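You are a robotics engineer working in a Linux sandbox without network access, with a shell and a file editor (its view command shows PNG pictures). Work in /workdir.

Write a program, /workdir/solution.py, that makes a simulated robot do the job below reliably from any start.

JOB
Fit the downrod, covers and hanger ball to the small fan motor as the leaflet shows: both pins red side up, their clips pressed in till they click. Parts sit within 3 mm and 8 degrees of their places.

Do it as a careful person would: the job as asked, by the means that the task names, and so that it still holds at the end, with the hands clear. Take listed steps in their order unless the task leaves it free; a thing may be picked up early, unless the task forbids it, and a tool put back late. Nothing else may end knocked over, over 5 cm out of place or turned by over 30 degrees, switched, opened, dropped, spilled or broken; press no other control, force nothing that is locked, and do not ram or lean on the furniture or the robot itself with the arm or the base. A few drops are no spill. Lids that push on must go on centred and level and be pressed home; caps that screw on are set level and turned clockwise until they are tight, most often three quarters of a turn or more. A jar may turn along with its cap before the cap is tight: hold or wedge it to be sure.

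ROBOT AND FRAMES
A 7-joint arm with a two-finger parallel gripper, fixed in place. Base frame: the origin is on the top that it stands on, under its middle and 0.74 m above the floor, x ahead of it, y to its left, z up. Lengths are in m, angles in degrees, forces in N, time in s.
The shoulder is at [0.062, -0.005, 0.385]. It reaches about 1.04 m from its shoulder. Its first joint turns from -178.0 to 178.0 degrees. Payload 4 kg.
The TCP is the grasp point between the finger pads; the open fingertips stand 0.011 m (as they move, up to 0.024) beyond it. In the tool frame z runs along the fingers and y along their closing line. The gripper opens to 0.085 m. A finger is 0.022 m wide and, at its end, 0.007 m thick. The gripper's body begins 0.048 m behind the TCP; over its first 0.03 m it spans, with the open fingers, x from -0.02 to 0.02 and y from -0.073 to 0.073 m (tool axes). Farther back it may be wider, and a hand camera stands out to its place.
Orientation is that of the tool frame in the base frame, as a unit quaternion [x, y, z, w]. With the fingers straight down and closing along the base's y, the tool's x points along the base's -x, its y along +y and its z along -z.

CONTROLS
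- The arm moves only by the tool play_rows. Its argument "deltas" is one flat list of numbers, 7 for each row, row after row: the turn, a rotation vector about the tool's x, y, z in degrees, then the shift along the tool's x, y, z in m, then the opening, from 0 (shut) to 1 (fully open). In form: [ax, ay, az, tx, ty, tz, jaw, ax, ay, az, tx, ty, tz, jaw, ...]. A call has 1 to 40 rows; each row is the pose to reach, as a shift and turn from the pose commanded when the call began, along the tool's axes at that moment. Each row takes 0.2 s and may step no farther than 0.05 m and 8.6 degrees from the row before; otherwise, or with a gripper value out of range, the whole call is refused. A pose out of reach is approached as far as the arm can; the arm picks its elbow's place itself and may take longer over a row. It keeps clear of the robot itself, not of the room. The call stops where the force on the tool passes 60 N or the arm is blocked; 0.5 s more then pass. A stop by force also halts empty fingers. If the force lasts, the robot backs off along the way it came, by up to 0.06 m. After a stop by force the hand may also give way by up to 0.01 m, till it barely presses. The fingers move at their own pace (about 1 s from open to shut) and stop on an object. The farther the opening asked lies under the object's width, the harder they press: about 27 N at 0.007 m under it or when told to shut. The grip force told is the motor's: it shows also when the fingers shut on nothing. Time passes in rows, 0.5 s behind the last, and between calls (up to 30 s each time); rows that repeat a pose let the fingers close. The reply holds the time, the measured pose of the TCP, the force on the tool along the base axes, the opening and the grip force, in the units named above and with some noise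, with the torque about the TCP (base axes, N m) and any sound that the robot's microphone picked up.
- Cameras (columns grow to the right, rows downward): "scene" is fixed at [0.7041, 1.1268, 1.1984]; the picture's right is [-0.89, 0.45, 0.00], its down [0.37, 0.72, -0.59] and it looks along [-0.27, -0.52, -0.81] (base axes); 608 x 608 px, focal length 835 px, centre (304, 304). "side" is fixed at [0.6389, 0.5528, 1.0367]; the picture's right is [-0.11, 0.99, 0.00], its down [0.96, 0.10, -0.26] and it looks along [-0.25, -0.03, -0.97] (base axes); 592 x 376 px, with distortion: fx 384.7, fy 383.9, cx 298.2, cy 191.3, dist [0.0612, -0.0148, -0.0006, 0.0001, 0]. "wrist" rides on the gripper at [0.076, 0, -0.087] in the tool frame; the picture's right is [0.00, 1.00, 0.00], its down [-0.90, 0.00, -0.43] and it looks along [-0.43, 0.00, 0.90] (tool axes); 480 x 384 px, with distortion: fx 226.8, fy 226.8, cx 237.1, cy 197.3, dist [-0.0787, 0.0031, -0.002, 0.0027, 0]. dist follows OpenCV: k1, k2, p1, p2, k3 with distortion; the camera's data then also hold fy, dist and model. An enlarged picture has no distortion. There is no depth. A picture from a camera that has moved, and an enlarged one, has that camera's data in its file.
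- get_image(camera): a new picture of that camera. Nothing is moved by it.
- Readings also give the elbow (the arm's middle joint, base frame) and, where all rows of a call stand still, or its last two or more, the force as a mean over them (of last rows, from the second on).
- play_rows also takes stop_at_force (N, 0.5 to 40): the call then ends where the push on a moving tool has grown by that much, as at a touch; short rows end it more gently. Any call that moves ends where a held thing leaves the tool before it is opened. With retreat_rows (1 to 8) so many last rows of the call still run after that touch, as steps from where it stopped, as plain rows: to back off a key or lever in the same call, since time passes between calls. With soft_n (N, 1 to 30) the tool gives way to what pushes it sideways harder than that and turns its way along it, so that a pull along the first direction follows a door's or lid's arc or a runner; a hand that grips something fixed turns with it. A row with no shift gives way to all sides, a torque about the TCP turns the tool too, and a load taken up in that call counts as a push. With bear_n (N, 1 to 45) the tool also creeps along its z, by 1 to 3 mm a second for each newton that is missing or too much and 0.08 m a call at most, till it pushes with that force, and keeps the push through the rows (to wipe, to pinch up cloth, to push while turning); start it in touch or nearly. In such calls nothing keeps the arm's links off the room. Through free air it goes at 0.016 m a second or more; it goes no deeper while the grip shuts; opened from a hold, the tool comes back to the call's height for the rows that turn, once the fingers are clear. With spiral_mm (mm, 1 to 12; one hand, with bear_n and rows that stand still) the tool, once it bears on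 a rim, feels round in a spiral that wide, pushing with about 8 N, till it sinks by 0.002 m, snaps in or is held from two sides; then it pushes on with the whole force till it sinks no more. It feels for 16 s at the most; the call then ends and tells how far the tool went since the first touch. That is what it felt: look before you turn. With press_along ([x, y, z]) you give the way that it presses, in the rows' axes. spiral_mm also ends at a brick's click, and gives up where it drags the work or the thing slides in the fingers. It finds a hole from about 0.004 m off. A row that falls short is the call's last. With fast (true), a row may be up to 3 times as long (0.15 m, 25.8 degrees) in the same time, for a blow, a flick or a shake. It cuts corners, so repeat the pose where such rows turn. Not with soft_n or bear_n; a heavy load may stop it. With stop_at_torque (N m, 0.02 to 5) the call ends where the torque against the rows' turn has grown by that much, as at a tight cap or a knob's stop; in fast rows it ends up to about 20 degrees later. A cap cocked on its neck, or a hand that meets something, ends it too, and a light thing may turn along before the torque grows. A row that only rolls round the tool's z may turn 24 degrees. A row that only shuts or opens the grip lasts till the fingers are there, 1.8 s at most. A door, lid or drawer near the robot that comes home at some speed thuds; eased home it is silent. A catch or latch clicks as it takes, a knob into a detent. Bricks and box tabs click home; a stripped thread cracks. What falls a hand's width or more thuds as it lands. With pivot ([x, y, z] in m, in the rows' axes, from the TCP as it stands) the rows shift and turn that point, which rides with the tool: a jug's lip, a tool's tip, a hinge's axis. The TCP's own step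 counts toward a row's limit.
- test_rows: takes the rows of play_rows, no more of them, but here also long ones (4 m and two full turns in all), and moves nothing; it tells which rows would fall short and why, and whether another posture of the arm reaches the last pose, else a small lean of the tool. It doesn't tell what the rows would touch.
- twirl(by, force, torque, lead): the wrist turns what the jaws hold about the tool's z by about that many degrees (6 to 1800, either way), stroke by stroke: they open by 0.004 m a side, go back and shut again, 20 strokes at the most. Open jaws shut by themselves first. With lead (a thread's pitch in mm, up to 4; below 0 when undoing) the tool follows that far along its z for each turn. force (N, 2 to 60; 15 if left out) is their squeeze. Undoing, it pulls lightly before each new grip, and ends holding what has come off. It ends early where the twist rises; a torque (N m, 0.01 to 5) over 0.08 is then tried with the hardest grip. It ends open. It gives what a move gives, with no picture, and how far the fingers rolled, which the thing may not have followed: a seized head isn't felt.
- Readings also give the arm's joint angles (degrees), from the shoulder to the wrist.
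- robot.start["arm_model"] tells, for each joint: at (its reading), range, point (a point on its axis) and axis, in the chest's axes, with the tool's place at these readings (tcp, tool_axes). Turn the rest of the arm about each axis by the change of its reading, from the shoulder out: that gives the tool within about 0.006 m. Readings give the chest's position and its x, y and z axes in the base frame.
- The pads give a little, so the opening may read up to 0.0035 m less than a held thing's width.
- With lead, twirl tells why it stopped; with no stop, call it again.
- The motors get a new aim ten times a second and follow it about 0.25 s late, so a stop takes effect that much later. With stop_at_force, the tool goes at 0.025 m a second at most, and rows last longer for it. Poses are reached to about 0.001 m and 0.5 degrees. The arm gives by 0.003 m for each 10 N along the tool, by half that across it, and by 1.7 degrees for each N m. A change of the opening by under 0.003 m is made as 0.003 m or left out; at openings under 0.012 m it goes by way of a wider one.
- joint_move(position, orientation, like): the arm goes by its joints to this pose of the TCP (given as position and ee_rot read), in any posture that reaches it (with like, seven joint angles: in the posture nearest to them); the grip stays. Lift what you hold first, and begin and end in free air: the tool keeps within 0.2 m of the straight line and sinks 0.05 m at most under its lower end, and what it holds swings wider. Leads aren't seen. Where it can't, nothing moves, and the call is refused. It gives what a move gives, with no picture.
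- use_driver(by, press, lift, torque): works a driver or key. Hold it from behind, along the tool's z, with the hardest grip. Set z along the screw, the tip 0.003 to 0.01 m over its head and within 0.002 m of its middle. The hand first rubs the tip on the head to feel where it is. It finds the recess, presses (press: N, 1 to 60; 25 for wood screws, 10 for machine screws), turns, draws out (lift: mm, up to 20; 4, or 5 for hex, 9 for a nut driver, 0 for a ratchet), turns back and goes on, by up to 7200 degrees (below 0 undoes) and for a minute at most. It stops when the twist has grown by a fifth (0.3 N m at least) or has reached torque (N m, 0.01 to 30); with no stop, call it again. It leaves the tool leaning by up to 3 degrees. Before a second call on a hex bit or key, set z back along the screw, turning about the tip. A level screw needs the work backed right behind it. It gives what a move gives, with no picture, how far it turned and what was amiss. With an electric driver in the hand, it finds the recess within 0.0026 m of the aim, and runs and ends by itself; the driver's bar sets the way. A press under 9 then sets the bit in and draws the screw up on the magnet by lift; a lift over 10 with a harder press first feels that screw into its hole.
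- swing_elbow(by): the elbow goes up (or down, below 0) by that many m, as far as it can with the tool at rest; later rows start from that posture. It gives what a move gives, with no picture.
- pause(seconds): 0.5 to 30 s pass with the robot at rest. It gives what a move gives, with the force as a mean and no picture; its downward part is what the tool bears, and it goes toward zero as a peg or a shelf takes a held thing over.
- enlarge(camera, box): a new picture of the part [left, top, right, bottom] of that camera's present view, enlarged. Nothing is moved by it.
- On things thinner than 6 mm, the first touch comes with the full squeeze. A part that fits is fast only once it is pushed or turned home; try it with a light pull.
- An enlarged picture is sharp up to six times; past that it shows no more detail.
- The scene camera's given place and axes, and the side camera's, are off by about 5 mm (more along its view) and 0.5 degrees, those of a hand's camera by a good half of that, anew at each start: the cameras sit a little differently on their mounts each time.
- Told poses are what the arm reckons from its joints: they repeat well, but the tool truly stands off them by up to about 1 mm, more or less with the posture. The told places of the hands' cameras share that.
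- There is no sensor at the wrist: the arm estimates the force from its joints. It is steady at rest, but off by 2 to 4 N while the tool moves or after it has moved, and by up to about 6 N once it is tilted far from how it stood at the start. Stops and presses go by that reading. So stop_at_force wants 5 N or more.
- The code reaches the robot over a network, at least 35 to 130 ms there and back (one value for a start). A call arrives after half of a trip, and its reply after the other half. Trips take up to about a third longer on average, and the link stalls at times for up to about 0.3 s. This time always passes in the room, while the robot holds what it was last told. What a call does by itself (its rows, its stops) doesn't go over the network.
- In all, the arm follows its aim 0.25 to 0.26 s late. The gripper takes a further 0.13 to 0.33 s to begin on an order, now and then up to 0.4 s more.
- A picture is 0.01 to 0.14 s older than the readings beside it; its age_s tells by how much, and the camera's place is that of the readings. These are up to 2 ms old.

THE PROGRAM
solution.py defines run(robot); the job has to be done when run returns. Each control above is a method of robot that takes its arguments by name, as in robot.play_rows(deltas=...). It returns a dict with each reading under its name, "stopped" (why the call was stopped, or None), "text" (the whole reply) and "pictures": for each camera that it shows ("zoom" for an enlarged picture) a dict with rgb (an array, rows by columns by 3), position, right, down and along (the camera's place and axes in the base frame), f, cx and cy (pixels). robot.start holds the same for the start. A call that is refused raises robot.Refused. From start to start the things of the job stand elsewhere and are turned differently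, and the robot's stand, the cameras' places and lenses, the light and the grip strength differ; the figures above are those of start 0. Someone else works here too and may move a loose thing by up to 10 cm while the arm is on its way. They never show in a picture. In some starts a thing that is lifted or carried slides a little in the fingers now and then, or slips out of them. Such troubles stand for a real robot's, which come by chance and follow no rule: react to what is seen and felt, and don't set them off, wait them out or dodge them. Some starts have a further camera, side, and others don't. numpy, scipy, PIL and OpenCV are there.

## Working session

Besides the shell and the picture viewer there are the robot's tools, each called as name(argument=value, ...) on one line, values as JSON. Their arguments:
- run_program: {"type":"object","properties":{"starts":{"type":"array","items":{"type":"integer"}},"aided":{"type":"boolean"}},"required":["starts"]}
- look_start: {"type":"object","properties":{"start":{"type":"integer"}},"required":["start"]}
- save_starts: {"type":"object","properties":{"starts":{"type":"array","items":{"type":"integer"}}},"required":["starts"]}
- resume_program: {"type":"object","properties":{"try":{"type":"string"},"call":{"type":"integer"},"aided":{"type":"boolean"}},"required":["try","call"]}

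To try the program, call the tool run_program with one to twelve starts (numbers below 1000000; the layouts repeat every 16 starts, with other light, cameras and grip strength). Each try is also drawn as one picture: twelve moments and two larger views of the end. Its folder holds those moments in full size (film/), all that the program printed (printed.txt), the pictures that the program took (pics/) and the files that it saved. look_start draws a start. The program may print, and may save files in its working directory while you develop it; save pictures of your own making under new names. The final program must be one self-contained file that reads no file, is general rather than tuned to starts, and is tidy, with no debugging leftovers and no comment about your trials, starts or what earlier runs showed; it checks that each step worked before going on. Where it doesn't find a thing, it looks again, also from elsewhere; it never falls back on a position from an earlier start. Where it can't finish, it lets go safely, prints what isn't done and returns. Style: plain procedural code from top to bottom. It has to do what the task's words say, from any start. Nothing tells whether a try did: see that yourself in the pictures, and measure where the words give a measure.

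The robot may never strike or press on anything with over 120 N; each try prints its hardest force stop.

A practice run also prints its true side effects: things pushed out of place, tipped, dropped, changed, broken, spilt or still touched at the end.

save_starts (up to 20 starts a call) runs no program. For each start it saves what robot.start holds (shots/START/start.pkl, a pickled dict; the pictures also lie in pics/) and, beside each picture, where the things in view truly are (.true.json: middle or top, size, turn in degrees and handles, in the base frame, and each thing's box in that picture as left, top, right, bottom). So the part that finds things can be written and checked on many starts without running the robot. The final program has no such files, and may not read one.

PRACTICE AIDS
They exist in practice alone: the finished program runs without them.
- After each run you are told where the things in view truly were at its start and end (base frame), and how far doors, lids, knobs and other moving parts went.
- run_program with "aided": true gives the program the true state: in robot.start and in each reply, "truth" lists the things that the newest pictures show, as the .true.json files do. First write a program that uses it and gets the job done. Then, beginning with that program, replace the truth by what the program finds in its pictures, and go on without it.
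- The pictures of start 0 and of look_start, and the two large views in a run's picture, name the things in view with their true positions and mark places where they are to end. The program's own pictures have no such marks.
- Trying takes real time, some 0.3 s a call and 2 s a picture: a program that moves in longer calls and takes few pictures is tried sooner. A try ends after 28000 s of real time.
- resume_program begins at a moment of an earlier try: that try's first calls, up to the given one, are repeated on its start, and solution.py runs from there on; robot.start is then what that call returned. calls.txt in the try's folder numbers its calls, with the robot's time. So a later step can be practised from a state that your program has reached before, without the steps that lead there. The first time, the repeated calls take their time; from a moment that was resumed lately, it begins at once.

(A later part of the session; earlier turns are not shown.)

```bash
cd /workdir; cat src/g_find.py
```

```text
# ---------------------------------------------------------------- measuring parts

SEEN = 0.55   # the agreement from which a part counts as seen


def tool_now():
    return rig["tool"] @ rig["drift"]


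def pose_of(name):
    return tool_now() @ things[name]["T"] if things[name]["held"] else things[name]["T"]


def middle_of(name):
    return carry(pose_of(name), things[name]["shape"]["bound"][0])


def bystanders(but=None):
    """What may stand between a camera and a part."""
    return [thing for name, thing in things.items() if name != but and not thing.get("lost")]


def share_in_sight(view, name):
    return len(outline(view, things[name], bystanders())[0]) / len(things[name]["shape"]["lines"])


def both_cameras(point, size):
    wrist, scene = close_up("wrist", point, size), close_up("scene", point, size)
    scene["drift"] = wrist["drift"]
    return [wrist, scene]


def frame_size(shape):
    return 2.3 * shape["bound"][1] + 20


def doubt_resting(body, spread):
    """Doubts a pose along and about the base's axes through the middle of the part."""
    return doubt(body, spread, inverse(body["T"]) @ shift(carry(body["T"], body["shape"]["bound"][0])))


def agreement(found):
    """The share of an outline that lies on edges, over several views, each counted by how much of it it shows.

    A view that agrees counts for more than one that doesn't, since something unknown may stand in that one's way."""
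    weights = np.minimum(found[:, 1], 0.3) * (0.3 + found[:, 0])
    return float(found[:, 0] @ weights / max(weights.sum(), 0.15))


def best_fit(views, bodies, free, others, searches, enough=0.75):
    """Fits the free bodies, the drift and the scene camera to pairs of views, searching wider while a body sits badly.

    Changes nothing; returns the first body's agreement, and each unknown with its fitted pose."""
    unknowns = [*free, views[1]["lens"], *(view["drift"] for view in views[::2])]
    start, best = [u["T"] for u in unknowns], None
    for search in searches:
        found = fit([(view, body) for body in bodies for view in views], unknowns, search, others)
        quality = [agreement(rows) for rows in found.reshape(len(bodies), len(views), 2)]
        if best is None or sum(quality) > sum(best[0]) + 0.03:
            best = quality, [(u, u["T"]) for u in unknowns]
        for u, T in zip(unknowns, start):
            u["T"] = T
        if min(best[0]) > enough:
            break
    return best[0][0], best[1]


def observe(views, free, fixed=()):
    """Refits the free things to the views, and the arm's drift by the fixed ones.

    Returns the agreement of the first of the free things; if that one is not seen, nothing is changed."""
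    bodies = [things[name] for name in (*free, *fixed)]
    quality, fitted = best_fit(views, bodies, bodies[:len(free)], bystanders(), (0, 4, 12))
    if quality > SEEN:
        for unknown, T in fitted:
            unknown["T"] = T
        rig["drift"] = views[0]["drift"]["T"]
    return quality


def match(view, part, body, points, tangents, reach):
    """Slides an outline and the part's colours over the picture by up to reach mm. Returns the best score and its shift."""
    steps = int(reach * pixels_per_mm(view, body))
    scores = shift_scores(view, body, *pixels_and_normals(view, body, points, tangents), steps)
    colours = patches(part, placed(body, view), eye_pose(view)[:3, 3])
    for colour, probes in colours:
        weight = 0.35 if colour == "other" else 0.6
        scores *= 1 - weight + weight * slide([colour_maps(view)[colour]] * len(probes), project(view, probes), steps)
    _, score, _, jump = cv2.minMaxLoc(scores)
    telling = part != "pin" or any(colour == "red" for colour, _ in colours)
    return score * (1.0 if telling else 0.75), np.subtract(jump, steps)


def tint(views, part, body, others):
    """How well the colours at a part's place match its own, in the views that show them."""
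    matches = {}
    for view in views:
        for colour, probes in patches(part, placed(body, view), eye_pose(view)[:3, 3]):
            probes = probes[in_sight(view, probes, others)]
            if len(probes):
                matches.setdefault(colour, []).append(sample(colour_maps(view)[colour], project(view, probes)[None]).mean())
    return float(np.mean([np.mean(values) for values in matches.values()] or [1.0]))


def redness(views, pin):
    """How red the place of a pin's red face is, in the view that shows it best, if only as a sliver."""
    probes = np.array([circle(2, z, 4)[:, :3] + 5.5 * X for z in (6.8, 7.2, 7.6)])
    facing = [view for view in views if unit(carry(inverse(placed(pin, view)), eye_pose(view)[:3, 3]))[2] > 0.03]
    return max((sample(colour_maps(view)["red"], project(view, carry(placed(pin, view), probes))).mean(axis=1).max()
                for view in facing), default=0.0)


def likeliest(views, name, guesses, resting=False):
    """Fits the most promising of these guesses at a part. Returns the best one's agreement, its likeness and itself.

    The likeness goes by the colours and, for a part that rests on the floor, by whether it touches that."""
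    part, others, rated = kind(name), bystanders(name), []

    def promise(body):
        outlines = [(view, *outline(view, body, others)) for view in views]
        return sum(match(view, part, body, points[::2], tangents[::2], 4)[0] for view, points, tangents in outlines if len(points) > 24)

    for body in sorted(guesses, key=promise, reverse=True)[:5]:
        quality, fitted = best_fit(views, [body], [body], others, (0, 5), enough=0.9)
        body["T"] = fitted[0][1]
        flipped = dict(body, T=body["T"] @ turn(X, 180))
        if part == "pin" and redness(views, flipped) > max(0.3, redness(views, body)):
            body = flipped
        afloat = np.clip(abs(floor_distance(part, body["T"])) - 2, 0, 4) if resting else 0
        rated.append((quality, (0.4 + 0.6 * tint(views, part, body, others)) * (1 - 0.06 * afloat), body))
    return max(rated, key=lambda rating: rating[0] * rating[1])


# ---------------------------------------------------------------- finding the parts

def attitudes(part, fallen):
    """For each way that a part may rest, its poses turned about the vertical."""
    found = []
    for rest in rests(part)[:None if fallen else 1]:
        upright, large = abs(rest[2, 2]) > 0.999, SHAPES[part]["bound"][1] > 50
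        step = 360 if upright and part not in ("ball", "clip") else 5 if large else 12
        rolls = (0, 90, 180, 270) if part == "pin" and rest[2, 2] > 0.9 else (0,)
        found.append([turn(Z, yaw) @ rest @ turn(X, roll) for yaw in range(0, 180 if upright and part != "clip" else 360, step) for roll in rolls])
    return found


def scan(view, part, spots, poses, reach):
    """Slides the part in each pose over the picture, up to reach mm from each spot. Returns pairs of score and pose."""
    shape, eye, found = SHAPES[part], eye_pose(view)[:3, 3], []
    for spot, pose in product(spots, poses):
        body = dict(T=shift(spot) @ pose, shape=shape, held=False)
        points, tangents = edges_from(shape, carry(inverse(body["T"]), eye))
        chosen = np.linspace(0, len(points) - 1, 130).astype(int)
        chosen = chosen[~hidden(carry(body["T"], points[chosen]), eye, shape, body["T"])]
        score, jump = match(view, part, body, points[chosen], tangents[chosen], reach)
        middle = carry(body["T"], shape["bound"][0])
        found.append((score, shift(on_plane(view, project(view, middle) + jump, middle[2]) - middle) @ body["T"]))
    return found


def best_first(found, least):
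    return [T for score, T in sorted(found, key=lambda pair: -pair[0]) if score > least]


def sweep(view, part, fallen):
    """Scans all of the board and the table round it that the view shows. Returns poses, the likeliest first."""
    found = []
    for poses in attitudes(part, fallen):
        pitch = np.clip(2600 / carry(poses[0], SHAPES[part]["skin"])[:, 2].max(), 25, 130)
        spots = carry(kit(), [(x + pitch / 2, y + pitch / 2, BOARD_TOP) for x in np.arange(-450, 450, pitch)
                              for y in np.arange(-225, 165, pitch)])
        found += scan(view, part, spots[in_picture(view, project(view, spots), -pitch / 3)], poses, 0.6 * pitch)
    return best_first(found, 0.25)


def variants(part, T, eye):
    """Guesses at a part that is seen at about T: turned about its axis and, at the board's edge, tilted."""
    shape = SHAPES[part]
    middle = carry(T, shape["bound"][0])
    edge = np.abs(carry(inverse(kit()), middle)[:2] - SHAPES["board"]["bound"][0][:2]) - [360, 160]
    astride = bool(abs(edge.max()) < shape["bound"][1])
    if part == "pin":
        tilts = [turn(np.cross(Z, T[:3, 0]), tilt) for tilt in (0, -6, -12, 9, 17, 24)]
        spins = [turn(X, roll) for roll in (0, 90, 180, 270)]
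    else:
        tilts = [turn(kit()[:3, 1 - np.argmax(edge)], tilt) for tilt in (0, 12, -12)]
        spins = [turn(Z, spin) for spin in (range(0, 180, 15) if part in ("rod", "ball") else (0,))]
    guesses = []
    for (tilt, on_table), spin in product([(tilts[0], True)] * astride + [(tilt, False) for tilt in tilts[:9 if astride else 1]], spins):
        pose = turned_about(T @ spin, middle, tilt)
        for _ in range(4):
            gap = carry(pose, shape["skin"])[:, 2].min() if on_table else floor_distance(part, pose)
            pose = shift((middle - eye) * gap / (eye[2] - middle[2])) @ pose
        guesses.append(doubt_resting(dict(T=pose, shape=shape, held=False), [3, 3, 2, *[5 if astride else 2] * 2, 8]))
    return guesses


def recognise(name, T, fallen=None):
    """Looks closely for a part at T or, if told whether it may have fallen, in any pose there. Returns whether it is found."""
    part, shape = kind(name), SHAPES[kind(name)]
    middle = carry(T, shape["bound"][0])
    views = both_cameras(middle, frame_size(shape) + 15)
    guesses = [doubt_resting(dict(T=T, shape=shape, held=False), [3, 3, 2, 2, 2, 8])]
    if fallen is not None:
        poses = [pose for poses in attitudes(part, fallen) for pose in poses]
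        rough = best_first(scan(views[0], part, [[*middle[:2], BOARD_TOP]], poses, 20), 0.15)[:4]
        guesses = [guess for pose in rough for guess in variants(part, pose, eye_pose(views[0])[:3, 3])]
    if not guesses:
        return False
    quality, likeness, body = likeliest(views, name, guesses, resting=fallen is not None)
    if part == "pin":   # the gleam along its shank passes for an edge
        nudged = [turned_about(body["T"], body["T"][:3, 3], turn(Z, yaw)) for yaw in np.linspace(-7, 7, 5)]
        quality, likeness, body = likeliest(views, name, [doubt_resting(dict(body, T=T), [2, 2, 2, 3, 3, 4]) for T in nudged], True)
    alike = max(quality * likeness, quality - 0.3) > (0.78 if part == "clip" else 0.6)
    in_view = sum(len(outline(view, body, bystanders(name))[0]) for view in views) > 0.5 * len(shape["lines"])
    if found := alike and in_view and is_vacant(name, body["T"]):
        things[name] = dict(body, quality=quality)
    return found


def look_for(name, view, poses, fallen):
    """Looks at the part's holder and then at the first few different places of these poses. Returns whether it is found."""
    if any(recognise(name, T) for T in holder_poses(name)):
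        return True
    tried = []
    for T in poses():
        middle = carry(T, SHAPES[kind(name)]["bound"][0])
        new = len(tried) < 4 and all(np.linalg.norm(middle - other) > 20 for other in tried)
        if new and is_vacant(name, T) and len(in_sight(view, middle[None], bystanders(name))):
            tried.append(middle)
            if recognise(name, T, fallen):
                return True
    return False


def search(names, near=()):
    """Looks down on the table from one place after another, first over the given points, till the parts are found."""
    missing, fallen = list(names), len(near) > 0
    lookouts = [carry(inverse(kit()), point)[:2] for point in near]
    for x, y in lookouts + [(230, -50), (-230, -50), (0, -130), (330, -150), (-330, -150), (150, 60), (-150, 60)]:
        with suppress(Trouble):
            over(x, y)
            view = mosaic()
            swept = cache(lambda part: sweep(view, part, fallen))
            missing = [name for name in missing if not look_for(name, view, lambda: swept(kind(name)), fallen)]
        if not missing:
            return
    raise Impasse("not found: " + ", ".join(missing))
```

```bash
cd /workdir; cat t/slide.py; echo ------; cat t/catch2.py; echo -----; cat t/trace.py; echo ----; cat t/stress.py
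```

```text
# compact slide log: t.slide RUN WORD [nth]
import sys,re,pickle
from dev import *
run,word=sys.argv[1],sys.argv[2].replace('_',' '); nth=int(sys.argv[3]) if len(sys.argv)>3 else 1
L=open(f'runs/{run}/log.txt').read().split('\n')
i=[k for k,l in enumerate(L) if l.startswith('>> slide_home '+word)][nth-1]
def nums(s): return [float(x) for x in re.findall(r'-?\d+\.?\d*',s)]
last=None; out=''
for l in L[i-9:]:
    if (l.startswith('>>') and 'slide_home' not in l) or l.startswith('TROUBLE'): break
    if ' play_' in l:
        b=re.findall(r'\[([^\]]*)\]',l); out+='\n%s p%s a%s F%s %s'%(re.search(r'#\d+',l).group(0),nums(b[0]),nums(b[1])[:2],nums(b[2]),'STOP' if 'STOP' in l else '')
    m=re.search(r'view (\d+) wrist',l)
    if m: last=int(m.group(1))
    if l.strip().startswith(word+' change'):
        b=re.findall(r'\[([^\]]*)\]',l); out+=' | pin %s %s s%.1f'%(nums(b[2]),nums(b[3])[:2],nums(b[4])[0]); show=True
        d=pickle.load(open(f'runs/{run}/view{last:03d}.pkl','rb')); K=d['things']['board'][0]
        for t in d['truth'] or []:
            c=np.round(carry(inverse(K),1000*np.array(t['centre'])),1)
            if 'ball' in t['name'] and word[0]=='u': out+=' Tb%s'%c.tolist()
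            if 'pin' in t['name'] and abs(c[2]-(227 if word[0]=='u' else 107))<9: out+=' Tp%s'%c.tolist()
print(out.replace(', ',' '))
------
# entry height of a pin against catches: t.catch2 WORD BATCH...
import sys,glob,re,pickle,numpy as np
word=sys.argv[1].replace('_',' '); Zh=227 if word[0]=='u' else 107
def nums(s): return [float(x) for x in re.findall(r'-?\d+\.?\d*',s)]
rows=[]
for b in sys.argv[2:]:
    for d in sorted(glob.glob(f'runs/{b}_start*')):
        try: L=open(d+'/log.txt').read().split('\n')
        except: continue
        I=[k for k,l in enumerate(L) if l.startswith('>> slide_home '+word)]
        if not I: continue
        i=I[0]; j=max(k for k in range(i) if L[k].strip().startswith(word+' change'))
        j=max(k for k in range(j) if ' play_' in L[k])
        seq=[];hz=[];fz=[];tz=[];ez=[];host=[];last=None
        for l in L[j:]:
            if (l.startswith('>>') and 'slide_home' not in l) or l.startswith('TROUBLE'): break
            if ' play_' in l: bb=re.findall(r'\[([^\]]*)\]',l); h=nums(bb[0])[2]; f=nums(bb[2])[2]
            m=re.search(r'view (\d+) wrist',l)
            if m: last=int(m.group(1))
            if l.strip().startswith('ball change'): host.append(nums(re.findall(r'\[([^\]]*)\]',l)[2])[2])
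            if l.strip().startswith(word+' change'):
                bb=re.findall(r'\[([^\]]*)\]',l); seq.append(round(nums(bb[4])[0])); ez.append(nums(bb[2])[2]); hz.append(h); fz.append(f)
                try: tr=pickle.load(open(f'{d}/view{last:03d}.pkl','rb'))['truth'] or []
                except: tr=[]
                z=[round(1000*t['centre'][2]) for t in tr if 'pin' in t['name'] and abs(1000*t['centre'][2]-Zh)<9]; tz.append(z[0]-Zh if z else 9)
        if len(seq)<3: continue
        print(d[5:].replace('_start',' '),'n=%2d'%len(seq),'T',tz[:4],'est',[round(z-Zh,1) for z in ez[:3]],'hand',[round(z-hz[0],1) for z in hz[1:4]],'end %.1f'%(hz[-1]-hz[0]),'dFz',[round(x-fz[0]) for x in fz[1:4]],'ball',host[0] if host else '',seq[1:6])
-----


# ======== development tracing
import pickle, time, traceback
np.set_printoptions(precision=1, suppress=True, linewidth=200)
_log = [None]; _n = [0]; _t0 = time.time()
def log(*a):
    if _log[0] is None: _log[0] = open('log.txt', 'a', buffering=1)
    print(*a, file=_log[0])
def pose_text(T):
    return '%s %s' % (np.round(T[:3, 3], 1), np.round(Rotation.from_matrix(T[:3, :3]).as_euler('ZYX', degrees=True), 1))
def in_kit(T):
    return inverse(kit()) @ T if 'motor' in things else T
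class Traced:
    def __init__(s, robot): s.r = robot; s.start = robot.start; s.Refused = robot.Refused; s.n = 0
    def __getattr__(s, name):
        def call(**k):
            extra = {a: b for a, b in k.items() if a not in ('deltas', 'position', 'orientation', 'like')}
            try: r = getattr(s.r, name)(**k)
            except s.Refused as e:
                log('  REFUSED', name, e, np.round(k.get('like', 0))); raise
            s.n += 1
            if 'position' in r:
                T = shift(1000 * np.array(r['position'])); T[:3, :3] = Rotation.from_quat(r['ee_rot']).as_matrix()
                known = ('stopped', 'text', 't', 'position', 'ee_rot', 'force', 'wrist_torque', 'width', 'grasp_force', 'joint angles', 'elbow', "joints allow a turn about the tool's z of", 'chest position', 'chest axes', 'truth', 'pictures')
                log(' #%d' % s.n, name[:5], extra or '', 't', r['t'], pose_text(in_kit(T)), 'F', in_kit(np.eye(4))[:3, :3] @ r['force'], 'w', round(r['width'] * 1000, 1), ('STOP ' + r['stopped'][11:50]) if r['stopped'] else '', {a: b for a, b in r.items() if a not in known and a != 'mean force' and not a.startswith('stopped')} or '', np.round(r['joint angles']).astype(int) if name == 'joint_move' else '')
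            else: log(' #%d' % s.n, name, k.get('camera', r['text'][:200]))
            if 'truth' in r: rig['truth'] = r['truth']
            return r
        return call
_make_view = make_view
def make_view(picture, camera):
    v = _make_view(picture, camera); _n[0] += 1; v['id'] = _n[0]
    with open('view%03d.pkl' % _n[0], 'wb') as f:
        pickle.dump(dict(picture={k: (cv2.imencode('.png', np.asarray(x).astype(np.uint8))[1] if k == 'rgb' else x) for k, x in picture.items()}, camera=camera, joints=rig['joints'], arm=rig['arm'], tool=rig['tool'], width=rig['width'], mount=rig['mount'], drift=rig['drift'], call=getattr(rig['robot'], 'n', 0),
                         lens={k: l['T'] for k, l in rig['lens'].items()}, things={k: (t['T'], t['held']) for k, t in things.items()}, truth=rig.get('truth')), f)
    log('   view', _n[0], camera)
    return v

def checkpoint(label):
    n = rig['robot'].n
    state = dict(rig={k: v for k, v in rig.items() if k != 'robot' and not isinstance(k, tuple)}, things={k: {a: b for a, b in t.items() if a != 'shape'} for k, t in things.items()}, n=n, view=_n[0])
    pickle.dump(state, open('state%03d.pkl' % n, 'wb')); log('==== checkpoint', label, 'call', n)
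def restore(robot, run, n):
    state = pickle.load(open('/workdir/runs/%s/state%03d.pkl' % (run, n), 'rb'))
    rig.clear(); things.clear(); rig.update(state['rig'], robot=Traced(robot)); rig['robot'].n = state['n']; _n[0] = state['view']
    for k, t in state['things'].items(): things[k] = dict(t, shape=SHAPES[k.split()[-1]])
    log('restored', run, n, 'off by', np.array(robot.start['position']) * 1000 - rig['tool'][:3, 3] if 'position' in robot.start else '')

def _wrap(name, after):
    f = globals()[name]
    def g(*a, **k):
        t = time.process_time(); before = {n: th['T'] for n, th in things.items()}
        r = f(*a, **k)
        try: after(r, before, time.process_time() - t, *a, **k)
        except Exception as e: log('trace hook failed', name, repr(e))
        return r
    globals()[name] = g
_last = {}
_wrap('fit', lambda r, b, t, *a, **k: _last.update(found=r.round(2).tolist()))
def _obs(r, before, t, views, free, fixed=()):
    log('OBSERVE', 'ok' if r > SEEN else 'BAD', free, list(fixed), '%.2f' % r, _last['found'][:2], 'drift', pose_text(rig['drift']))
    for n in free:
        m = ''
        if n in SEATS and SEATS[n][0] in things and misfit(n)[1] < 40: m = 'misfit %s' % np.round(misfit(n), 1)
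        log('     ', n, 'change', pose_text(inverse(before[n]) @ things[n]['T']), 'now', pose_text(in_kit(pose_of(n))), m)
_wrap('observe', _obs)
def _lik(r, before, t, views, name, guesses, resting=False):
    log('LIKELIEST', name, 'of', len(guesses), 'q %.2f colour %.2f' % r[:2], pose_text(inverse(things[name]['T']) @ r[2]['T'] if r[2]['held'] else in_kit(r[2]['T'])), 'cpu %.0f' % t)
_wrap('likeliest', _lik)
_wrap('recognise', lambda r, b, t, name, T, fallen=None: log('RECOGNISE', name, r, fallen, pose_text(in_kit(T)), 'cpu %.0f' % t))
_wrap('finds_it_slid', lambda r, b, t, name, g: log('SLID?', name, r))
_wrap('stations_of', lambda r, b, t, name: log('STATIONS', name, np.round(r[:2]).tolist()) if 'clip' in name else None)
_wrap('shows_clip', lambda r, b, t, name, s: log('shows', s[0], r))
def _plan(r, before, t, name, goals, *a, **k):
    log('PLAN', name, 'cpu %.0f' % t, None if r is None else (pose_text(r[0]['T']), 'w %.0f cost %.0f' % (r[0]['width'], r[0]['cost']), 'place ' + pose_text(in_kit(r[2])) if r[2] is not None else 'direct short %.0f roll %.0f' % (r[1]['short'], r[1]['roll'])))
_wrap('plan_taking', _plan)
_wrap('calibrate', lambda *a: log('CALIBRATE', _last['found'], pose_text(rig['lens']['wrist']['T'])))
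_wrap('calibrate_scene_camera', lambda *a: log('SCENE', _last['found'], pose_text(rig['lens']['scene']['T'])))
_wrap('survey', lambda *a: checkpoint('survey'))
def _done(r, b, t, name):
    log('DONE', name, np.round(misfit(name), 1), pose_text(in_kit(pose_of(name)))); rig['done'] = rig.get('done', []) + [name]; checkpoint(name)
_wrap('fit_part', _done)
def _announce(name):
    f = globals()[name]
    def g(*a, **k):
        log('>>', name, *[x for x in a if isinstance(x, (str, float, int))]); return f(*a, **k)
    globals()[name] = g
for _f in ('pick', 'lift', 'lay_down', 'bring_in', 'slide_home', 'click_home', 'let_go', 'recover', 'put_aside', 'inspect_pin', 'find_hole', 'press_down', 'roll_upright', 'stand_tall', 'search', 'press_from_above', 'square_up', 'right_pin', 'inspect_clip', 'show_pin'): _announce(_f)
def _trouble(self, *a): log('TROUBLE', *a); Exception.__init__(self, *a)
Trouble.__init__ = _trouble
_wrap('travel_low', lambda r, b, t, g: log('LOW', r, 'cpu %.0f' % t))
----
import os, json
_start = int(os.getcwd().split('start')[-1]); _todo = json.load(open('/workdir/stress.json')).get(str(_start), {})
log('STRESS', _todo)
def true_clips():
    seen = set()
    for cam in ('wrist', 'scene'):
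        for t in rig['robot'].get_image(camera=cam).get('truth', []):
            c = carry(inverse(kit()), 1000 * np.array(t['centre']))
            if any(k in t['name'] for k in ('clip', 'pin')) and np.hypot(*c[:2]) < 60 and tuple(c) not in seen:
                seen.add(tuple(c)); log('TRUE', t['name'], c, 'yaw %.1f' % wrapped(t['yaw'] - heading(kit()[:3, 0])), 'tilt', t.get('tilt'))
_press_down = press_down
def press_down(name, line, down, length):
    if held() and _todo.pop('weak ' + name, None): log('INJECT weak'); length = misfit(name)[0] - 2.5
    return _press_down(name, line, down, length)
for _n_ in _todo.get('skip', []): SEATS.pop(_n_)
_let_go = let_go
def let_go(name):
    hurt = False
    if 'clicked' in things[name] and 'yaw ' + name in _todo:
        log('INJECT yaw'); hurt = True
        glide(turned_about(rig['aim'], pose_of(name)[:3, 3], turn(Z, _todo.pop('yaw ' + name))), pace=1, stop_at_force=6)
    if is_entered(name) and 'roll ' + name in _todo:
        log('INJECT roll'); hurt = True
        push(name, 4, 10); roll_by(name, _todo.pop('roll ' + name)); push(name, 0.5, 6)
    _let_go(name)
    if hurt: things[name]['T'] = seat_of(name)
    if kind(name) in ('pin', 'clip') and is_entered(name): true_clips()
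_travel = travel
def travel(goal):
    name = held()
    if name and 'drop ' + name in _todo:
        up = _todo.pop('drop ' + name); log('INJECT drop')
        glide(raised(rig['aim'], up))
        rig['robot'].play_rows(deltas=[0, 0, 0, 0, 0, 0, min(1, (rig['width'] + 14) / 85)])
        glide(rig['aim'], dwell=4)
    return _travel(goal)
_wrap('press_from_above', lambda *a: true_clips())
_run = run
def run(robot):
    try: _run(Traced(robot))
    except Exception:
        log(traceback.format_exc()); print(traceback.format_exc()[-400:])
    log('END real', int(time.time() - _t0))
```

```bash
cd /workdir; cat src/b_shapes2.py; cat t/mock.py; cat edit.py; ls runs | sed 's/_start.*//' | sort | uniq -c; df -h . | tail -1
```

```text
def motor_shape():
    return turned_shape(
        [(0, 9), (90, 9), (105, 30), (105, 52), (98, 66), (80, 76), (50, 81), (28, 82), (28, 84), (16, 84),
         (16, 123), (13.7, 123), (11.2, 120), (11.2, 91), (0, 91)], rims=(8, 10, 11, 12), flanks=(9,), pitch=1.2,
        marks=[both_sides(rectangle(16.5, 26.5, -1.5, 1.5, 84.2, 0.5)), cross_hole(16, 3.35, LOWER_HOLE)])


def board_shape():
    lines = np.vstack([rectangle(-360, 360, -190, 130, z, 7) for z in (0, BOARD_TOP)])
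    return block_shape([(-360, 360, -190, 130, -20, BOARD_TOP)], lines, pitch=50)


def holders_shape():
    """The rod's holder, the ball's peg, the clips' blocks and the two pin rests, in the kit frame."""
    x, y = ROD_HOLDER
    blocks = [(x - a, x + a, y - b, y + b, BOARD_TOP, 33) for a, b in ((19, 7), (17, 12), (12, 17), (7, 19))]
    blocks += [(x - 12, x + 12, y - 12, y + 12, BOARD_TOP, 24) for x, y in CLIP_BLOCKS]
    blocks.append((267, 283, 47, 63, BOARD_TOP, 30))
    for y in (-42, -124):
        blocks += [(159, 171, y - 9, y + 9, BOARD_TOP, 25), (191, 199, y - 4, y + 4, BOARD_TOP, 17)]
    return block_shape(blocks, pitch=20)


def rod_shape():
    line = [stroke([(10.75, y, 24), (10.75, y, 128)], 2.5) for y in (-0.8, 0.8)]
    return turned_shape([(8.4, 0), (10.65, 0), (10.65, ROD_LENGTH - 0.4), (10.4, ROD_LENGTH), (8.4, ROD_LENGTH)],
                        rims=(1, 3, 4), flanks=(1,),
                        marks=[both_sides(np.vstack(line)), cross_hole(10.65, 3.35, 16), cross_hole(10.65, 3.35, 136)])


def cover_shape():
    return turned_shape([(41, 0), (43.2, 0), (41.2, 8), (40.2, 18), (39.2, 35), (37.2, 52), (32.7, 62), (18, 62), (18, 79.5),
                         (13.55, 88), (11.6, 88), (11.6, 62), (14, 58), (30, 58), (35, 35)],
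                        rims=(1, 6, 9, 10), flanks=(1, 2, 3, 4, 5, 7, 8))


def ring_shape():
    return turned_shape([(20.5, 0), (29, 0), (29, 10), (20.5, 10), (18.7, 8), (18.7, 2)],
                        rims=(0, 1, 2, 3, 4, 5), flanks=(1,), pitch=1.0)


def canopy_shape():
    return turned_shape([(19, 0), (27.05, 0), (27.05, 13), (39.5, 20), (51, 30), (56.4, 41), (60.15, 52), (58.7, 52), (53, 41),
                         (47, 31.5), (37, 22.5), (26, 15), (24, 3), (19, 2)], rims=(1, 6, 13), flanks=(1, 2, 3, 4, 5))


def ball_shape():
    return turned_shape([(11.2, 0), (16.7, 0), (21, 8), (23.1, 18.8), (16, 18.8), (16, 50.2), (15, 51.2), (6.9, 51.2),
                         (6.9, 48), (11.2, 48)], rims=(3, 6, 7), flanks=(1, 2, 4), pitch=1.2,
                        marks=[both_sides(rectangle(8.1, 14.3, -1.6, 1.6, 51.4, 0.5)), cross_hole(16, 3.3, BALL_HOLE)])


def pin_shape():
    """Origin where the shank leaves the head; the shank runs along -x and the red face looks along z."""
    shank = turned_shape([(0, -PIN_LENGTH), (1.3, -PIN_LENGTH), (3, -39.4), (3, 0), (0, 0)], rims=(1,), flanks=(1, 2), pitch=0.8)
    axis, a = turn(Y, 90), np.linspace(0, 2 * np.pi, 25)
    hole = stroke(np.c_[1.62 * np.cos(a) - PIN_HOLE, 1.62 * np.sin(a), np.sqrt(9 - (1.62 * np.sin(a)) ** 2)], 9)
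    head = block_shape([(0, 11, -6, 6, -7, 7)], pitch=6)
    corners = np.array([(x, y, z) for x in (0.27, 10.7) for y in (-5.75, 5.75) for z in (-6.75, 6.75)])
    edges = [stroke([corners[i], corners[i + k]], 0.8)[1:-1] for k in (1, 2, 4) for i in range(8) if not i & k]
    lines = [moved(axis, shank["lines"][::3]), hole, moved(turn(X, 180), hole), *edges,
             rectangle(0.78, 10.2, -5.25, 5.25, 7.1, 0.6)]
    return dict(lines=np.vstack(lines), flanks=shank["flanks"], axis=axis, bound=(np.array([-16.0, 0, 0]), 29.0),
                solid=lambda points: head["solid"](points) | shank["solid"](points @ axis[:3, :3]),
                distance=lambda points: np.minimum(head["distance"](points), shank["distance"](points @ axis[:3, :3])),
                skin=np.vstack([head["skin"], carry(axis, shank["skin"][::3])]))


def clip_shape():
    """Origin at the tip of the straight leg; the loop stands along z and bulges along y."""
    course = [(0, 0), (0, 24.3), (-1.2, 27.5), (-3, 30.2), (-3.4, 33.8), (-2.8, 37.5), (0, 39.8), (3.6, 40.6), (6.9, 39.5),
              (9.4, 37), (9.8, 34), (8.8, 29.3), (6.9, 24), (1.8, 14.4), (2.2, 12.8), (4.5, 10), (4.2, 6.5), (7.2, 0)]
    wire = stroke([(0, y, z) for y, z in course], 0.6)
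    return dict(block_shape([(-0.7, 0.7, -4, 10.5, 0, 41.3)], wire), wire=True, solid=lambda points: points[..., 0] > np.inf)


SHAPES = dict(motor=motor_shape(), board=board_shape(), holders=holders_shape(), rod=rod_shape(), cover=cover_shape(),
              ring=ring_shape(), canopy=canopy_shape(), ball=ball_shape(), pin=pin_shape(), clip=clip_shape())
STAND = block_shape([(-85, 140, -140, 240, 0, 115), (-90, -5, 135, 220, 100, 1200)], pitch=500)   # the robot's plate and pole

# Colours, points that have them, and the way that these must face to be seen, if any.
PAINT = dict(
    rod=[("white", circle(5, z, 4)[:, :3], None) for z in (50, 120)], cover=[("white", circle(26, 45, 10)[:, :3], None)],
    ring=[("brass", circle(24, 6, 10)[:, :3], None)], canopy=[("white", circle(44, 26, 10)[:, :3], None)],
    ball=[("black", circle(14, 25, 10)[:, :3], None), ("red", np.array([(x, 0, 51.4) for x in (-12, -10, 10, 12)]), Z)], clip=[],
    pin=[("grey", np.outer(range(-32, -2, 6), X), None), ("other", carry(shift(-20, 0, 0) @ turn(Y, 90), circle(11, 0, 10)[:, :3]), None)] + [
        ("grey" if roll else "red", carry(turn(X, roll), circle(2, 6.5, 4)[:, :3] + 5.5 * X), turn(X, roll)[:3, 2])
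        for roll in (0, 90, 180, 270)])
# kinematic dry run of the whole job on true layouts: perfect vision, joint_move always follows `like`
import sys,time,core
from dev import *
class Mock:
    class Refused(Exception): pass
    def reply(s,T,q,w=None):
        s.T,s.q=T,q
        return {'position':T[:3,3]/1000,'ee_rot':Rotation.from_matrix(T[:3,:3]).as_quat(),'width':s.w/1000,'joint angles':q,'force':[0,0,0],'stopped':None,'heard':'snap'}
    def joint_move(s,position,like,orientation):
        T=shift(np.array(position)*1000); T[:3,:3]=Rotation.from_quat(orientation).as_matrix(); q=np.array(like)
        P=[chain(x)[0] for x in np.linspace(s.q,q,12)]
        s.notes.append((max(p[2,3] for p in P),max(p[2,2] for p in P),np.abs(q-s.q).max(),held(),np.round(q).astype(int)))
        return s.reply(T,q)
    def play_rows(s,deltas,**k):
        T0,q=s.T,s.q
        for r in np.reshape(deltas,(-1,7)):
            T=T0@shift(r[3:6]*1000)@turn(r[:3]); q2=settle_near(T,q)
            if q2 is None or beyond_range(q2,-0.5).any(): s.bad.append((s.step,None if q2 is None else np.round(q2).astype(int)))
            q=q if q2 is None else q2
            if s.step in SEATS:
                w1=max(r[6]*85,s.hold)
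                c=min(hand_room(T,w,[s.step]) for w in np.linspace(s.w,w1,1 if abs(w1-s.w)<1 else 8))
                if c<s.least.get(s.step,(9,))[0]: s.least[s.step]=(round(c,1),sys._getframe(2).f_code.co_name,sys._getframe(3).f_code.co_name)
        s.w=max(r[6]*85,s.hold)
        return s.reply(T,q)
    def pause(s,seconds): return s.reply(s.T,s.q)
core.observe=lambda *a,**k: 0.9
core.both_cameras=lambda *a: [None,None]
core.likeliest=lambda v,n,g,**k:(0,0,g[0])
core.best_fit=lambda *a,**k:(0.9,[])
core.recognise=lambda *a,**k: True
_share=core.share_in_sight
core.share_in_sight=lambda v,n: 1.0 if v is None else _share(v,n)
_st=core.stations_of
def st(name):
    r=_st(name)
    if 'clip' in name and r[0][2]!=44: print('   ',name,'station',r[0],core.shows_clip(name,[s for s in r if s[0]<0]),'cam',np.round(carry(inverse(kit()),camera_pose(rig['cameras']['scene'])[:3,3])))
    if name=='ball': print('    ball stations',len(r))
    return r
core.stations_of=st
_pt=core.plan_taking
def pt_(name,goals,*a):
    r=_pt(name,goals,*a)
    if r and (r[2] is not None or r[1]['short']): print('   ',name,'relay' if r[2] is not None else 'short',pt(inverse(kit())@r[2]) if r[2] is not None else '',('makeshift' if r[0]['makeshift'] else ''),'w %.0f'%r[0]['width'],pt(r[0]['T']))
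    return r
core.plan_taking=pt_
_pick=core.pick
def pick(name,way):
    m=rig['robot']; m.hold=0; m.next=way['width']; return _pick(name,way)
core.pick=pick
_sj=core.set_jaws
def sj(o):
    m=rig['robot']
    if sys._getframe(1).f_code.co_name=='_pick' or sys._getframe(1).f_code.co_name=='pick': m.hold=m.next
    _sj(o)
core.set_jaws=sj
import os
def click_home(name):
    push(name,0 if not os.environ.get('WEAK') else 1.5,5)
    if not os.environ.get('WEAK'): things[name]['clicked']=True
    if os.environ.get('ROLL'): rig['roll_next']=True
_ic=core.inspect_clip
def ic(name):
    _ic(name)
    if rig.pop('roll_next',0):
        pin=SEATS[name][0]; R=seat_of(pin)@turn(X,float(os.environ['ROLL']))@inverse(seat_of(pin))
        for n in (pin,name): things[n]['T']=R@things[n]['T']
core.inspect_clip=ic
_br=core.best_reach
def br(name,ways):
    w=_br(name,ways); print('   ',name,'reach',pt(w['T']),'cost %.0f'%w['cost']); return w
core.best_reach=br
_pd=core.press_down
def pd(name,line,down,length):
    glide(shift(line+1.5*down-rig['tool'][:3,3])@rig['aim']); things[name]['clicked']=True; return True
core.sees_standing=lambda n,v: True
core.press_down=pd
core.click_home=click_home
_tl=core.travel_low
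def tl(g):
    t=time.process_time(); a=carry(inverse(kit()),rig['aim'][:3,3]); r=_tl(g); print('    low',r,a.round(),carry(inverse(kit()),g[:3,3]).round(),'turn %.0f'%apart(g,rig['aim'] if not r else g)[1],'cpu %.0f'%(time.process_time()-t)); return r
core.travel_low=tl
_le=core.leave_the_edge
def le(name):
    a=carry(inverse(kit()),middle_of(name)); _le(name); b=carry(inverse(kit()),middle_of(name))
    if a[1]<-127: print('    edge',name,a[:2].round(),b[:2].round())
core.leave_the_edge=le
for n in map(int,sys.argv[1:]):
    world(n); m=Mock(); m.T,m.q,m.w,m.hold,m.notes,m.bad=rig['tool'],rig['joints'],85,0,[],[]; rig['robot']=m; m.least={}
    for a,b in (('pin 1','lower pin'),('pin 2','upper pin'),('clip 1','lower clip'),('clip 2','upper clip')): things[b]=things.pop(a)
    t=time.process_time(); print("layout",n,flush=True)
    try:
        m.step='over'; over(-230,-50)
        for name in SEATS:
            m.step=name; m.notes=[]; fit_part(name)
            for z,up,dq,h,q in m.notes:
                if up>-0.2 or dq>250 or (h and z>450): print('   ',name,'held' if h else 'free','z %.0f up %.2f dq %.0f'%(z,up,dq),q)
    except Trouble as e: print('   FAILED',name,e)
    print('   least',{k:v for k,v in m.least.items() if v[0]<1})
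    seen=set(); print('   bad',[b for b in m.bad if not (b[0] in seen or seen.add(b[0]))],'cpu %.0f'%(time.process_time()-t),flush=True)
def sub(path, a, b, n=1):
    path='/workdir/src/'+path if '/' not in path else path
    s=open(path).read(); assert s.count(a)==1 or (n==0 and s.count(a)), (path,s.count(a),a); open(path,'w').write(s.replace(a,b))
def redef(path, name, text):
    """replace a top-level function"""
    import re
    path='/workdir/src/'+path; s=open(path).read()
    m=re.search(r'^def %s\(.*?(?=^\S|\Z)'%name, s, re.S|re.M); 
    a=s.index('def %s('%name); m=re.compile(r'\n(?=\S)').search(s,a+4); b=m.end() if m else len(s)
    open(path,'w').write(s[:a]+(text.strip('\n')+('\n\n\n' if m else '\n') if text else '')+s[b:])
      1 002
      1 004
      1 005
      1 006
      2 007
      1 008
      1 009
     12 017
     12 019
      1 020
      1 021
      1 022
      1 023
      1 024
     12 025
     12 026
     12 027
      1 028
     12 029
     12 030
      8 031
      8 032
     12 033
/dev/vda        252G   30G   52G  37% /
```

```bash
cd /workdir; python3 -m t.catch2 upper_pin 033 026; for r in 033_start246 033_start240; do echo $r; python3 -m t.slide $r upper_pin | cut -c1-220; done
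```

```text
033 236 n= 7 T [0, 0, 0, 0] est [-0.3, -0.6, -0.6] hand [-0.8, -0.4, -0.6] end -0.6 dFz [2, 1, 1] ball 194.8 [38, 30, 22, 16, 6]
033 237 n=15 T [0, -1, 0, 1] est [0.5, -0.8, -0.5] hand [-0.8, -0.1, 0.7] end 0.6 dFz [0, 3, 0] ball 194.3 [37, 37, 36, 36, 36]
033 239 n=13 T [1, -1, 1, -1] est [1.2, -2.1, 1.1] hand [-1.8, -0.1, -3.0] end -2.0 dFz [-1, 0, 1] ball 195.0 [41, 41, 34, 35, 35]
033 240 n= 7 T [0, 1, 0, 0] est [-0.2, 0.0, -1.1] hand [0.2, -0.1, -0.1] end 0.0 dFz [-2, -2, -1] ball 194.7 [38, 30, 23, 14, 7]
033 241 n= 7 T [0, 0, 0, 0] est [-1.0, -0.7, -0.9] hand [0.4, 0.3, 0.3] end 0.4 dFz [-1, -1, 0] ball 194.2 [39, 31, 23, 15, 6]
033 242 n= 7 T [-1, 0, 0, 0] est [-0.9, -0.4, -0.4] hand [0.6, 0.5, 0.7] end 0.5 dFz [0, 1, -2] ball 194.7 [38, 30, 21, 13, 5]
033 243 n= 7 T [0, 0, 0, 0] est [0.3, 0.5, 0.1] hand [-0.2, -0.6, -0.3] end -0.5 dFz [-1, 1, -2] ball 195.3 [38, 30, 22, 14, 6]
033 244 n= 9 T [0, -1, 0, 0] est [0.1, 2.9, 4.2] hand [-0.9, -0.1, -0.2] end -0.2 dFz [1, 0, 0] ball 194.4 [48, 44, 34, 19, 14]
033 245 n= 7 T [0, 1, 0, 0] est [-0.2, 0.2, -0.1] hand [0.2, -0.3, -0.2] end 0.1 dFz [-1, 0, 0] ball 194.6 [38, 30, 23, 15, 7]
033 246 n=17 T [0, -1, 0, 0] est [0.1, -1.7, -1.9] hand [-1.0, -0.3, 0.4] end -0.3 dFz [2, 4, 1] ball 194.4 [37, 35, 35, 35, 35]
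033 247 n= 7 T [0, 0, 2, 0] est [-0.8, -2.3, -0.7] hand [0.4, 1.9, 0.8] end 4.0 dFz [0, 1, 1] ball 195.0 [40, 41, 41, 42, 39]
026 188 n= 7 T [0, 0, 0, 0] est [-1.6, -1.3, -1.4] hand [0.6, 0.1, 1.0] end 0.6 dFz [-2, -2, -1] ball 194.2 [39, 30, 23, 15, 7]
026 189 n= 8 T [0, -1, 0, 0] est [-0.6, -1.3, -1.6] hand [-0.6, -0.2, -0.3] end 0.0 dFz [0, -1, -1] ball 194.6 [39, 36, 28, 21, 18]
026 190 n= 8 T [1, 0, 1, 1] est [0.5, 0.4, -0.2] hand [0.4, 0.1, 0.2] end -0.6 dFz [0, 1, 0] ball 194.6 [38, 35, 26, 18, 10]
026 191 n=21 T [0, -1, -1, 0] est [0.7, 0.8, -0.4] hand [-1.1, -0.6, 0.3] end 0.6 dFz [1, 2, 1] ball 194.3 [45, 37, 36, 36, 36]
026 192 n= 7 T [0, 0, 0, 0] est [-1.2, -0.8, -1.2] hand [0.8, -0.3, -0.4] end -0.1 dFz [0, 1, 0] ball 193.8 [39, 31, 23, 15, 7]
026 193 n= 8 T [0, 0, 0, 0] est [-0.5, -0.9, -0.8] hand [-0.7, 0.3, -0.2] end -0.9 dFz [0, 0, -1] ball 193.9 [38, 36, 28, 20, 12]
026 194 n= 9 T [-1, 0, 0, 0] est [-0.3, -0.3, 0.1] hand [0.3, 1.0, 0.3] end 0.1 dFz [1, -2, -1] ball 194.9 [41, 36, 28, 20, 11]
026 195 n= 7 T [-1, -1, -1, 0] est [-1.8, -1.6, -1.7] hand [0.5, 0.5, 0.7] end 0.7 dFz [0, 1, 1] ball 194.9 [38, 31, 24, 16, 7]
026 196 n= 7 T [0, 0, 0, 0] est [-0.3, 0.1, -1.3] hand [-0.3, 0.2, -0.1] end -0.6 dFz [0, 0, 0] ball 194.9 [39, 29, 21, 12, 5]
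026 197 n= 9 T [0, 1, 1, 0] est [-3.1, -3.7, -4.1] hand [1.1, 0.8, 0.2] end 0.9 dFz [-2, -2, -3] ball 193.1 [41, 36, 31, 27, 15]
026 198 n=13 T [0, 0, 0, 1] est [-1.0, 0.7, -0.5] hand [-0.1, -0.2, 0.8] end 0.1 dFz [2, 1, 2] ball 194.1 [42, 35, 34, 35, 29]
033_start246
 | pin [64.8 2.2 227.1] [1.5 -0.0] s49.3 Tb[0.7 0.7 220.0] Tp[48.8 2.2 227.0]
#553 p[73.3 1.9 248.0] a[1.3 -0.8] F[0.7 -0.7 0.0] 
#554 p[65.1 1.9 247.7] a[1.3 -0.8] F[-0.7 1.4 1.1]  | pin [52.2 1.9 225.3] [1.5 0.1] s36.8 Tb[-0.0 1.4 220.0] Tp[36.8 1.5 226.0]
#560 p[58.0 1.3 248.4] a[1.3 -0.8] F[1.8 1.0 3.4]  | pin [44.2 1.8 225.1] [1.6 0.1] s34.9 Tb[-5.7 1.4 220.0] Tp[29.0 2.2 227.0]
#566 p[61.9 1.9 247.5] a[1.3 -0.9] F[-0.9 2.8 2.6] 
#567 p[61.9 2.1 247.5] a[1.3 -1.0] F[-1.2 2.6 2.1] 
#568 p[56.2 2.1 249.1] a[1.4 -1.6] F[4.6 -0.1 0.9]  | pin [42.8 1.9 225.6] [1.7 -0.6] s34.8 Tb[-7.1 1.4 220.0] Tp[29.0 2.2 227.0]
#574 p[58.2 2.1 248.1] a[1.2 -1.0] F[-0.7 0.1 1.5] 
#575 p[58.6 2.4 248.0] a[1.3 -0.9] F[-0.2 0.2 3.5] 
#576 p[55.9 2.5 248.7] a[1.4 -1.5] F[5.5 1.0 1.9]  | pin [42.3 1.7 225.5] [1.8 -0.2] s34.8 Tb[-7.1 1.4 220.0] Tp[27.6 2.2 227.0]
#582 p[57.0 2.2 248.0] a[1.3 -1.0] F[0.7 0.6 1.5] 
#583 p[56.9 2.3 248.0] a[1.3 -1.0] F[1.3 0.8 1.4] 
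#584 p[56.1 2.6 248.2] a[1.5 -1.5] F[3.7 1.2 1.1] STOP | pin [42.4 2.2 225.3] [1.4 0.4] s35.1 Tb[-6.4 2.1 220.0] Tp[28.3 2.9 227.0]
#590 p[58.1 2.0 247.8] a[1.2 -0.7] F[0.2 0.2 0.8] 
#591 p[58.8 0.6 247.6] a[1.2 -0.7] F[0.4 0.8 3.1] 
#592 p[55.5 1.8 248.4] a[1.2 -1.4] F[7.4 1.4 2.1]  | pin [41.7 1.3 225.4] [1.4 0.3] s35.1 Tb[-7.8 0.7 220.0] Tp[27.6 2.2 227.0]
#598 p[56.6 1.3 247.6] a[1.2 -0.7] F[2.2 0.9 3.1] 
#599 p[56.8 1.3 247.6] a[1.2 -0.7] F[2.0 0.6 1.9] 
#600 p[54.9 2.0 248.9] a[1.2 -1.6] F[7.7 2.2 -1.8]  | pin [41.4 1.3 225.9] [1.5 -0.1] s35.5 Tb[-7.8 0.7 220.0] Tp[26.9 1.5 227.0]
#606 p[55.9 1.8 248.1] a[1.1 -1.0] F[2.3 1.3 -1.0] 
#607 p[56.4 1.3 247.2] a[1.1 -0.8] F[2.1 1.4 2.1] 
#608 p[54.3 2.3 247.9] a[1.3 -1.5] F[8.8 0.9 1.1]  | pin [41.2 1.3 225.4] [0.8 0.5] s35.8 Tb[-8.5 0.0 220.0] Tp[26.9 1.5 227.0]
#614 p[55.8 1.8 246.9] a[1.1 -0.8] F[3.4 1.3 1.5] 
#615 p[55.6 2.6 247.2] a[1.2 -0.9] F[4.6 0.5 1.0] 
#616 p[53.9 3.1 247.9] a[1.3 -1.7] F[9.3 1.4 -1.5]  | pin [40.0 2.7 224.5] [1.3 -0.6] s35.4 Tb[-8.5 1.4 220.0] Tp[26.9 2.9 227.0]
#622 p[54.8 3.0 247.4] a[1.1 -0.9] F[3.6 0.6 -1.3] 
#623 p[55.2 1.3 247.1] a[1.1 -0.9] F[3.7 1.1 -1.0] 
#624 p[53.8 1.4 248.0] a[1.2 -1.6] F[9.4 1.5 -1.2]  | pin [39.8 0.8 224.5] [1.3 0.5] s35.0 Tb[-9.2 -0.7 220.0] Tp[26.2 0.8 227.0]
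#630 p[54.7 0.6 247.3] a[1.2 -1.0] F[3.5 1.0 -2.3] 
#631 p[54.6 1.5 247.5] a[1.2 -1.0] F[3.7 0.3 -2.9] 
#632 p[53.5 2.0 248.4] a[1.2 -1.6] F[8.3 0.4 -2.9]  | pin [39.3 1.8 225.1] [1.3 0.4] s35.4 Tb[-9.2 -0.7 221.0] Tp[25.5 1.5 228.0]
#638 p[53.8 1.8 248.1] a[1.2 -1.0] F[-1.3 0.4 -0.4] 
#639 p[54.7 1.4 246.6] a[1.2 -0.8] F[-1.0 0.6 3.1] 
#640 p[49.1 1.1 246.5] a[1.2 -0.8] F[-0.0 0.6 3.1]  | pin [35.3 1.3 224.0] [1.4 0.2] s23.9 Tb[-3.5 0.7 220.0] Tp[20.5 0.8 226.0]
#646 p[40.7 1.5 246.9] a[1.2 -0.9] F[-0.8 0.8 4.0]  | pin [27.3 1.7 223.8] [1.3 0.2] s15.9 Tb[-3.5 0.7 220.0] Tp[12.7 1.5 226.0]
#652 p[35.5 1.0 248.4] a[1.2 -1.6] F[3.6 1.5 4.6]  | pin [21.1 0.4 224.5] [1.0 -0.9] s14.9 Tb[-7.8 0.7 220.0] Tp[7.8 0.7 227.0]
#658 p[38.0 1.0 247.8] a[1.2 -0.9] F[-1.1 0.8 2.9] 
#659 p[38.1 1.0 247.8] a[1.2 -0.8] F[-1.1 1.0 2.9] 
#660 p[30.9 0.8 248.2] a[1.2 -1.1] F[1.1 0.7 2.7]  | pin [16.8 0.4 224.5] [1.9 -0.5] s9.4 Tb[-7.8 0.7 220.0] Tp[3.5 0.7 227.0]
#668 p[22.8 0.2 248.4] a[1.2 -1.1] F[0.8 1.3 3.8]  | pin [8.4 -0.1 224.5] [2.0 -0.9] s1.0 Tb[-7.8 0.7 220.0] Tp[-5.0 0.7 227.0]
033_start240
 | pin [63.9 1.8 226.8] [1.4 -0.1] s48.8 Tb[-1.9 -0.4 219.8] Tp[47.1 1.7 226.8]
#538 p[76.3 1.8 246.4] a[1.8 10.0] F[0.6 -0.5 -0.7] 
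#539 p[67.5 2.0 246.9] a[1.8 10.0] F[-0.1 -0.2 -1.6]  | pin [52.6 2.2 227.0] [1.5 -0.0] s38.1 Tb[-1.9 -0.4 219.8] Tp[36.1 1.7 227.8]
#545 p[59.8 2.0 246.6] a[1.8 10.0] F[1.3 -1.3 -2.4]  | pin [44.0 2.1 225.9] [1.3 -0.0] s29.7 Tb[-1.9 0.6 219.8] Tp[28.1 1.7 226.8]
#551 p[51.8 1.4 246.6] a[1.8 10.0] F[0.3 -0.4 -1.4]  | pin [37.4 1.8 226.7] [0.7 -0.4] s23.3 Tb[-1.9 0.6 219.8] Tp[21.1 0.6 226.8]
#557 p[43.4 0.7 246.9] a[1.8 10.0] F[0.4 -0.4 -0.7]  | pin [28.5 1.6 226.5] [2.1 -0.1] s14.3 Tb[-1.9 -0.4 219.8] Tp[12.1 0.6 226.8]
#563 p[36.0 0.7 246.9] a[1.8 10.0] F[0.0 -0.7 -1.0]  | pin [21.2 1.7 226.8] [2.5 -0.3] s7.0 Tb[-1.9 0.6 219.8] Tp[5.1 0.6 226.8]
#569 p[27.9 0.4 246.7] a[1.8 10.0] F[0.2 -0.8 -2.0]  | pin [12.7 1.1 226.2] [2.5 -0.5] s-0.1 Tb[-2.9 -0.4 219.8] Tp[-2.9 0.6 226.8]
```

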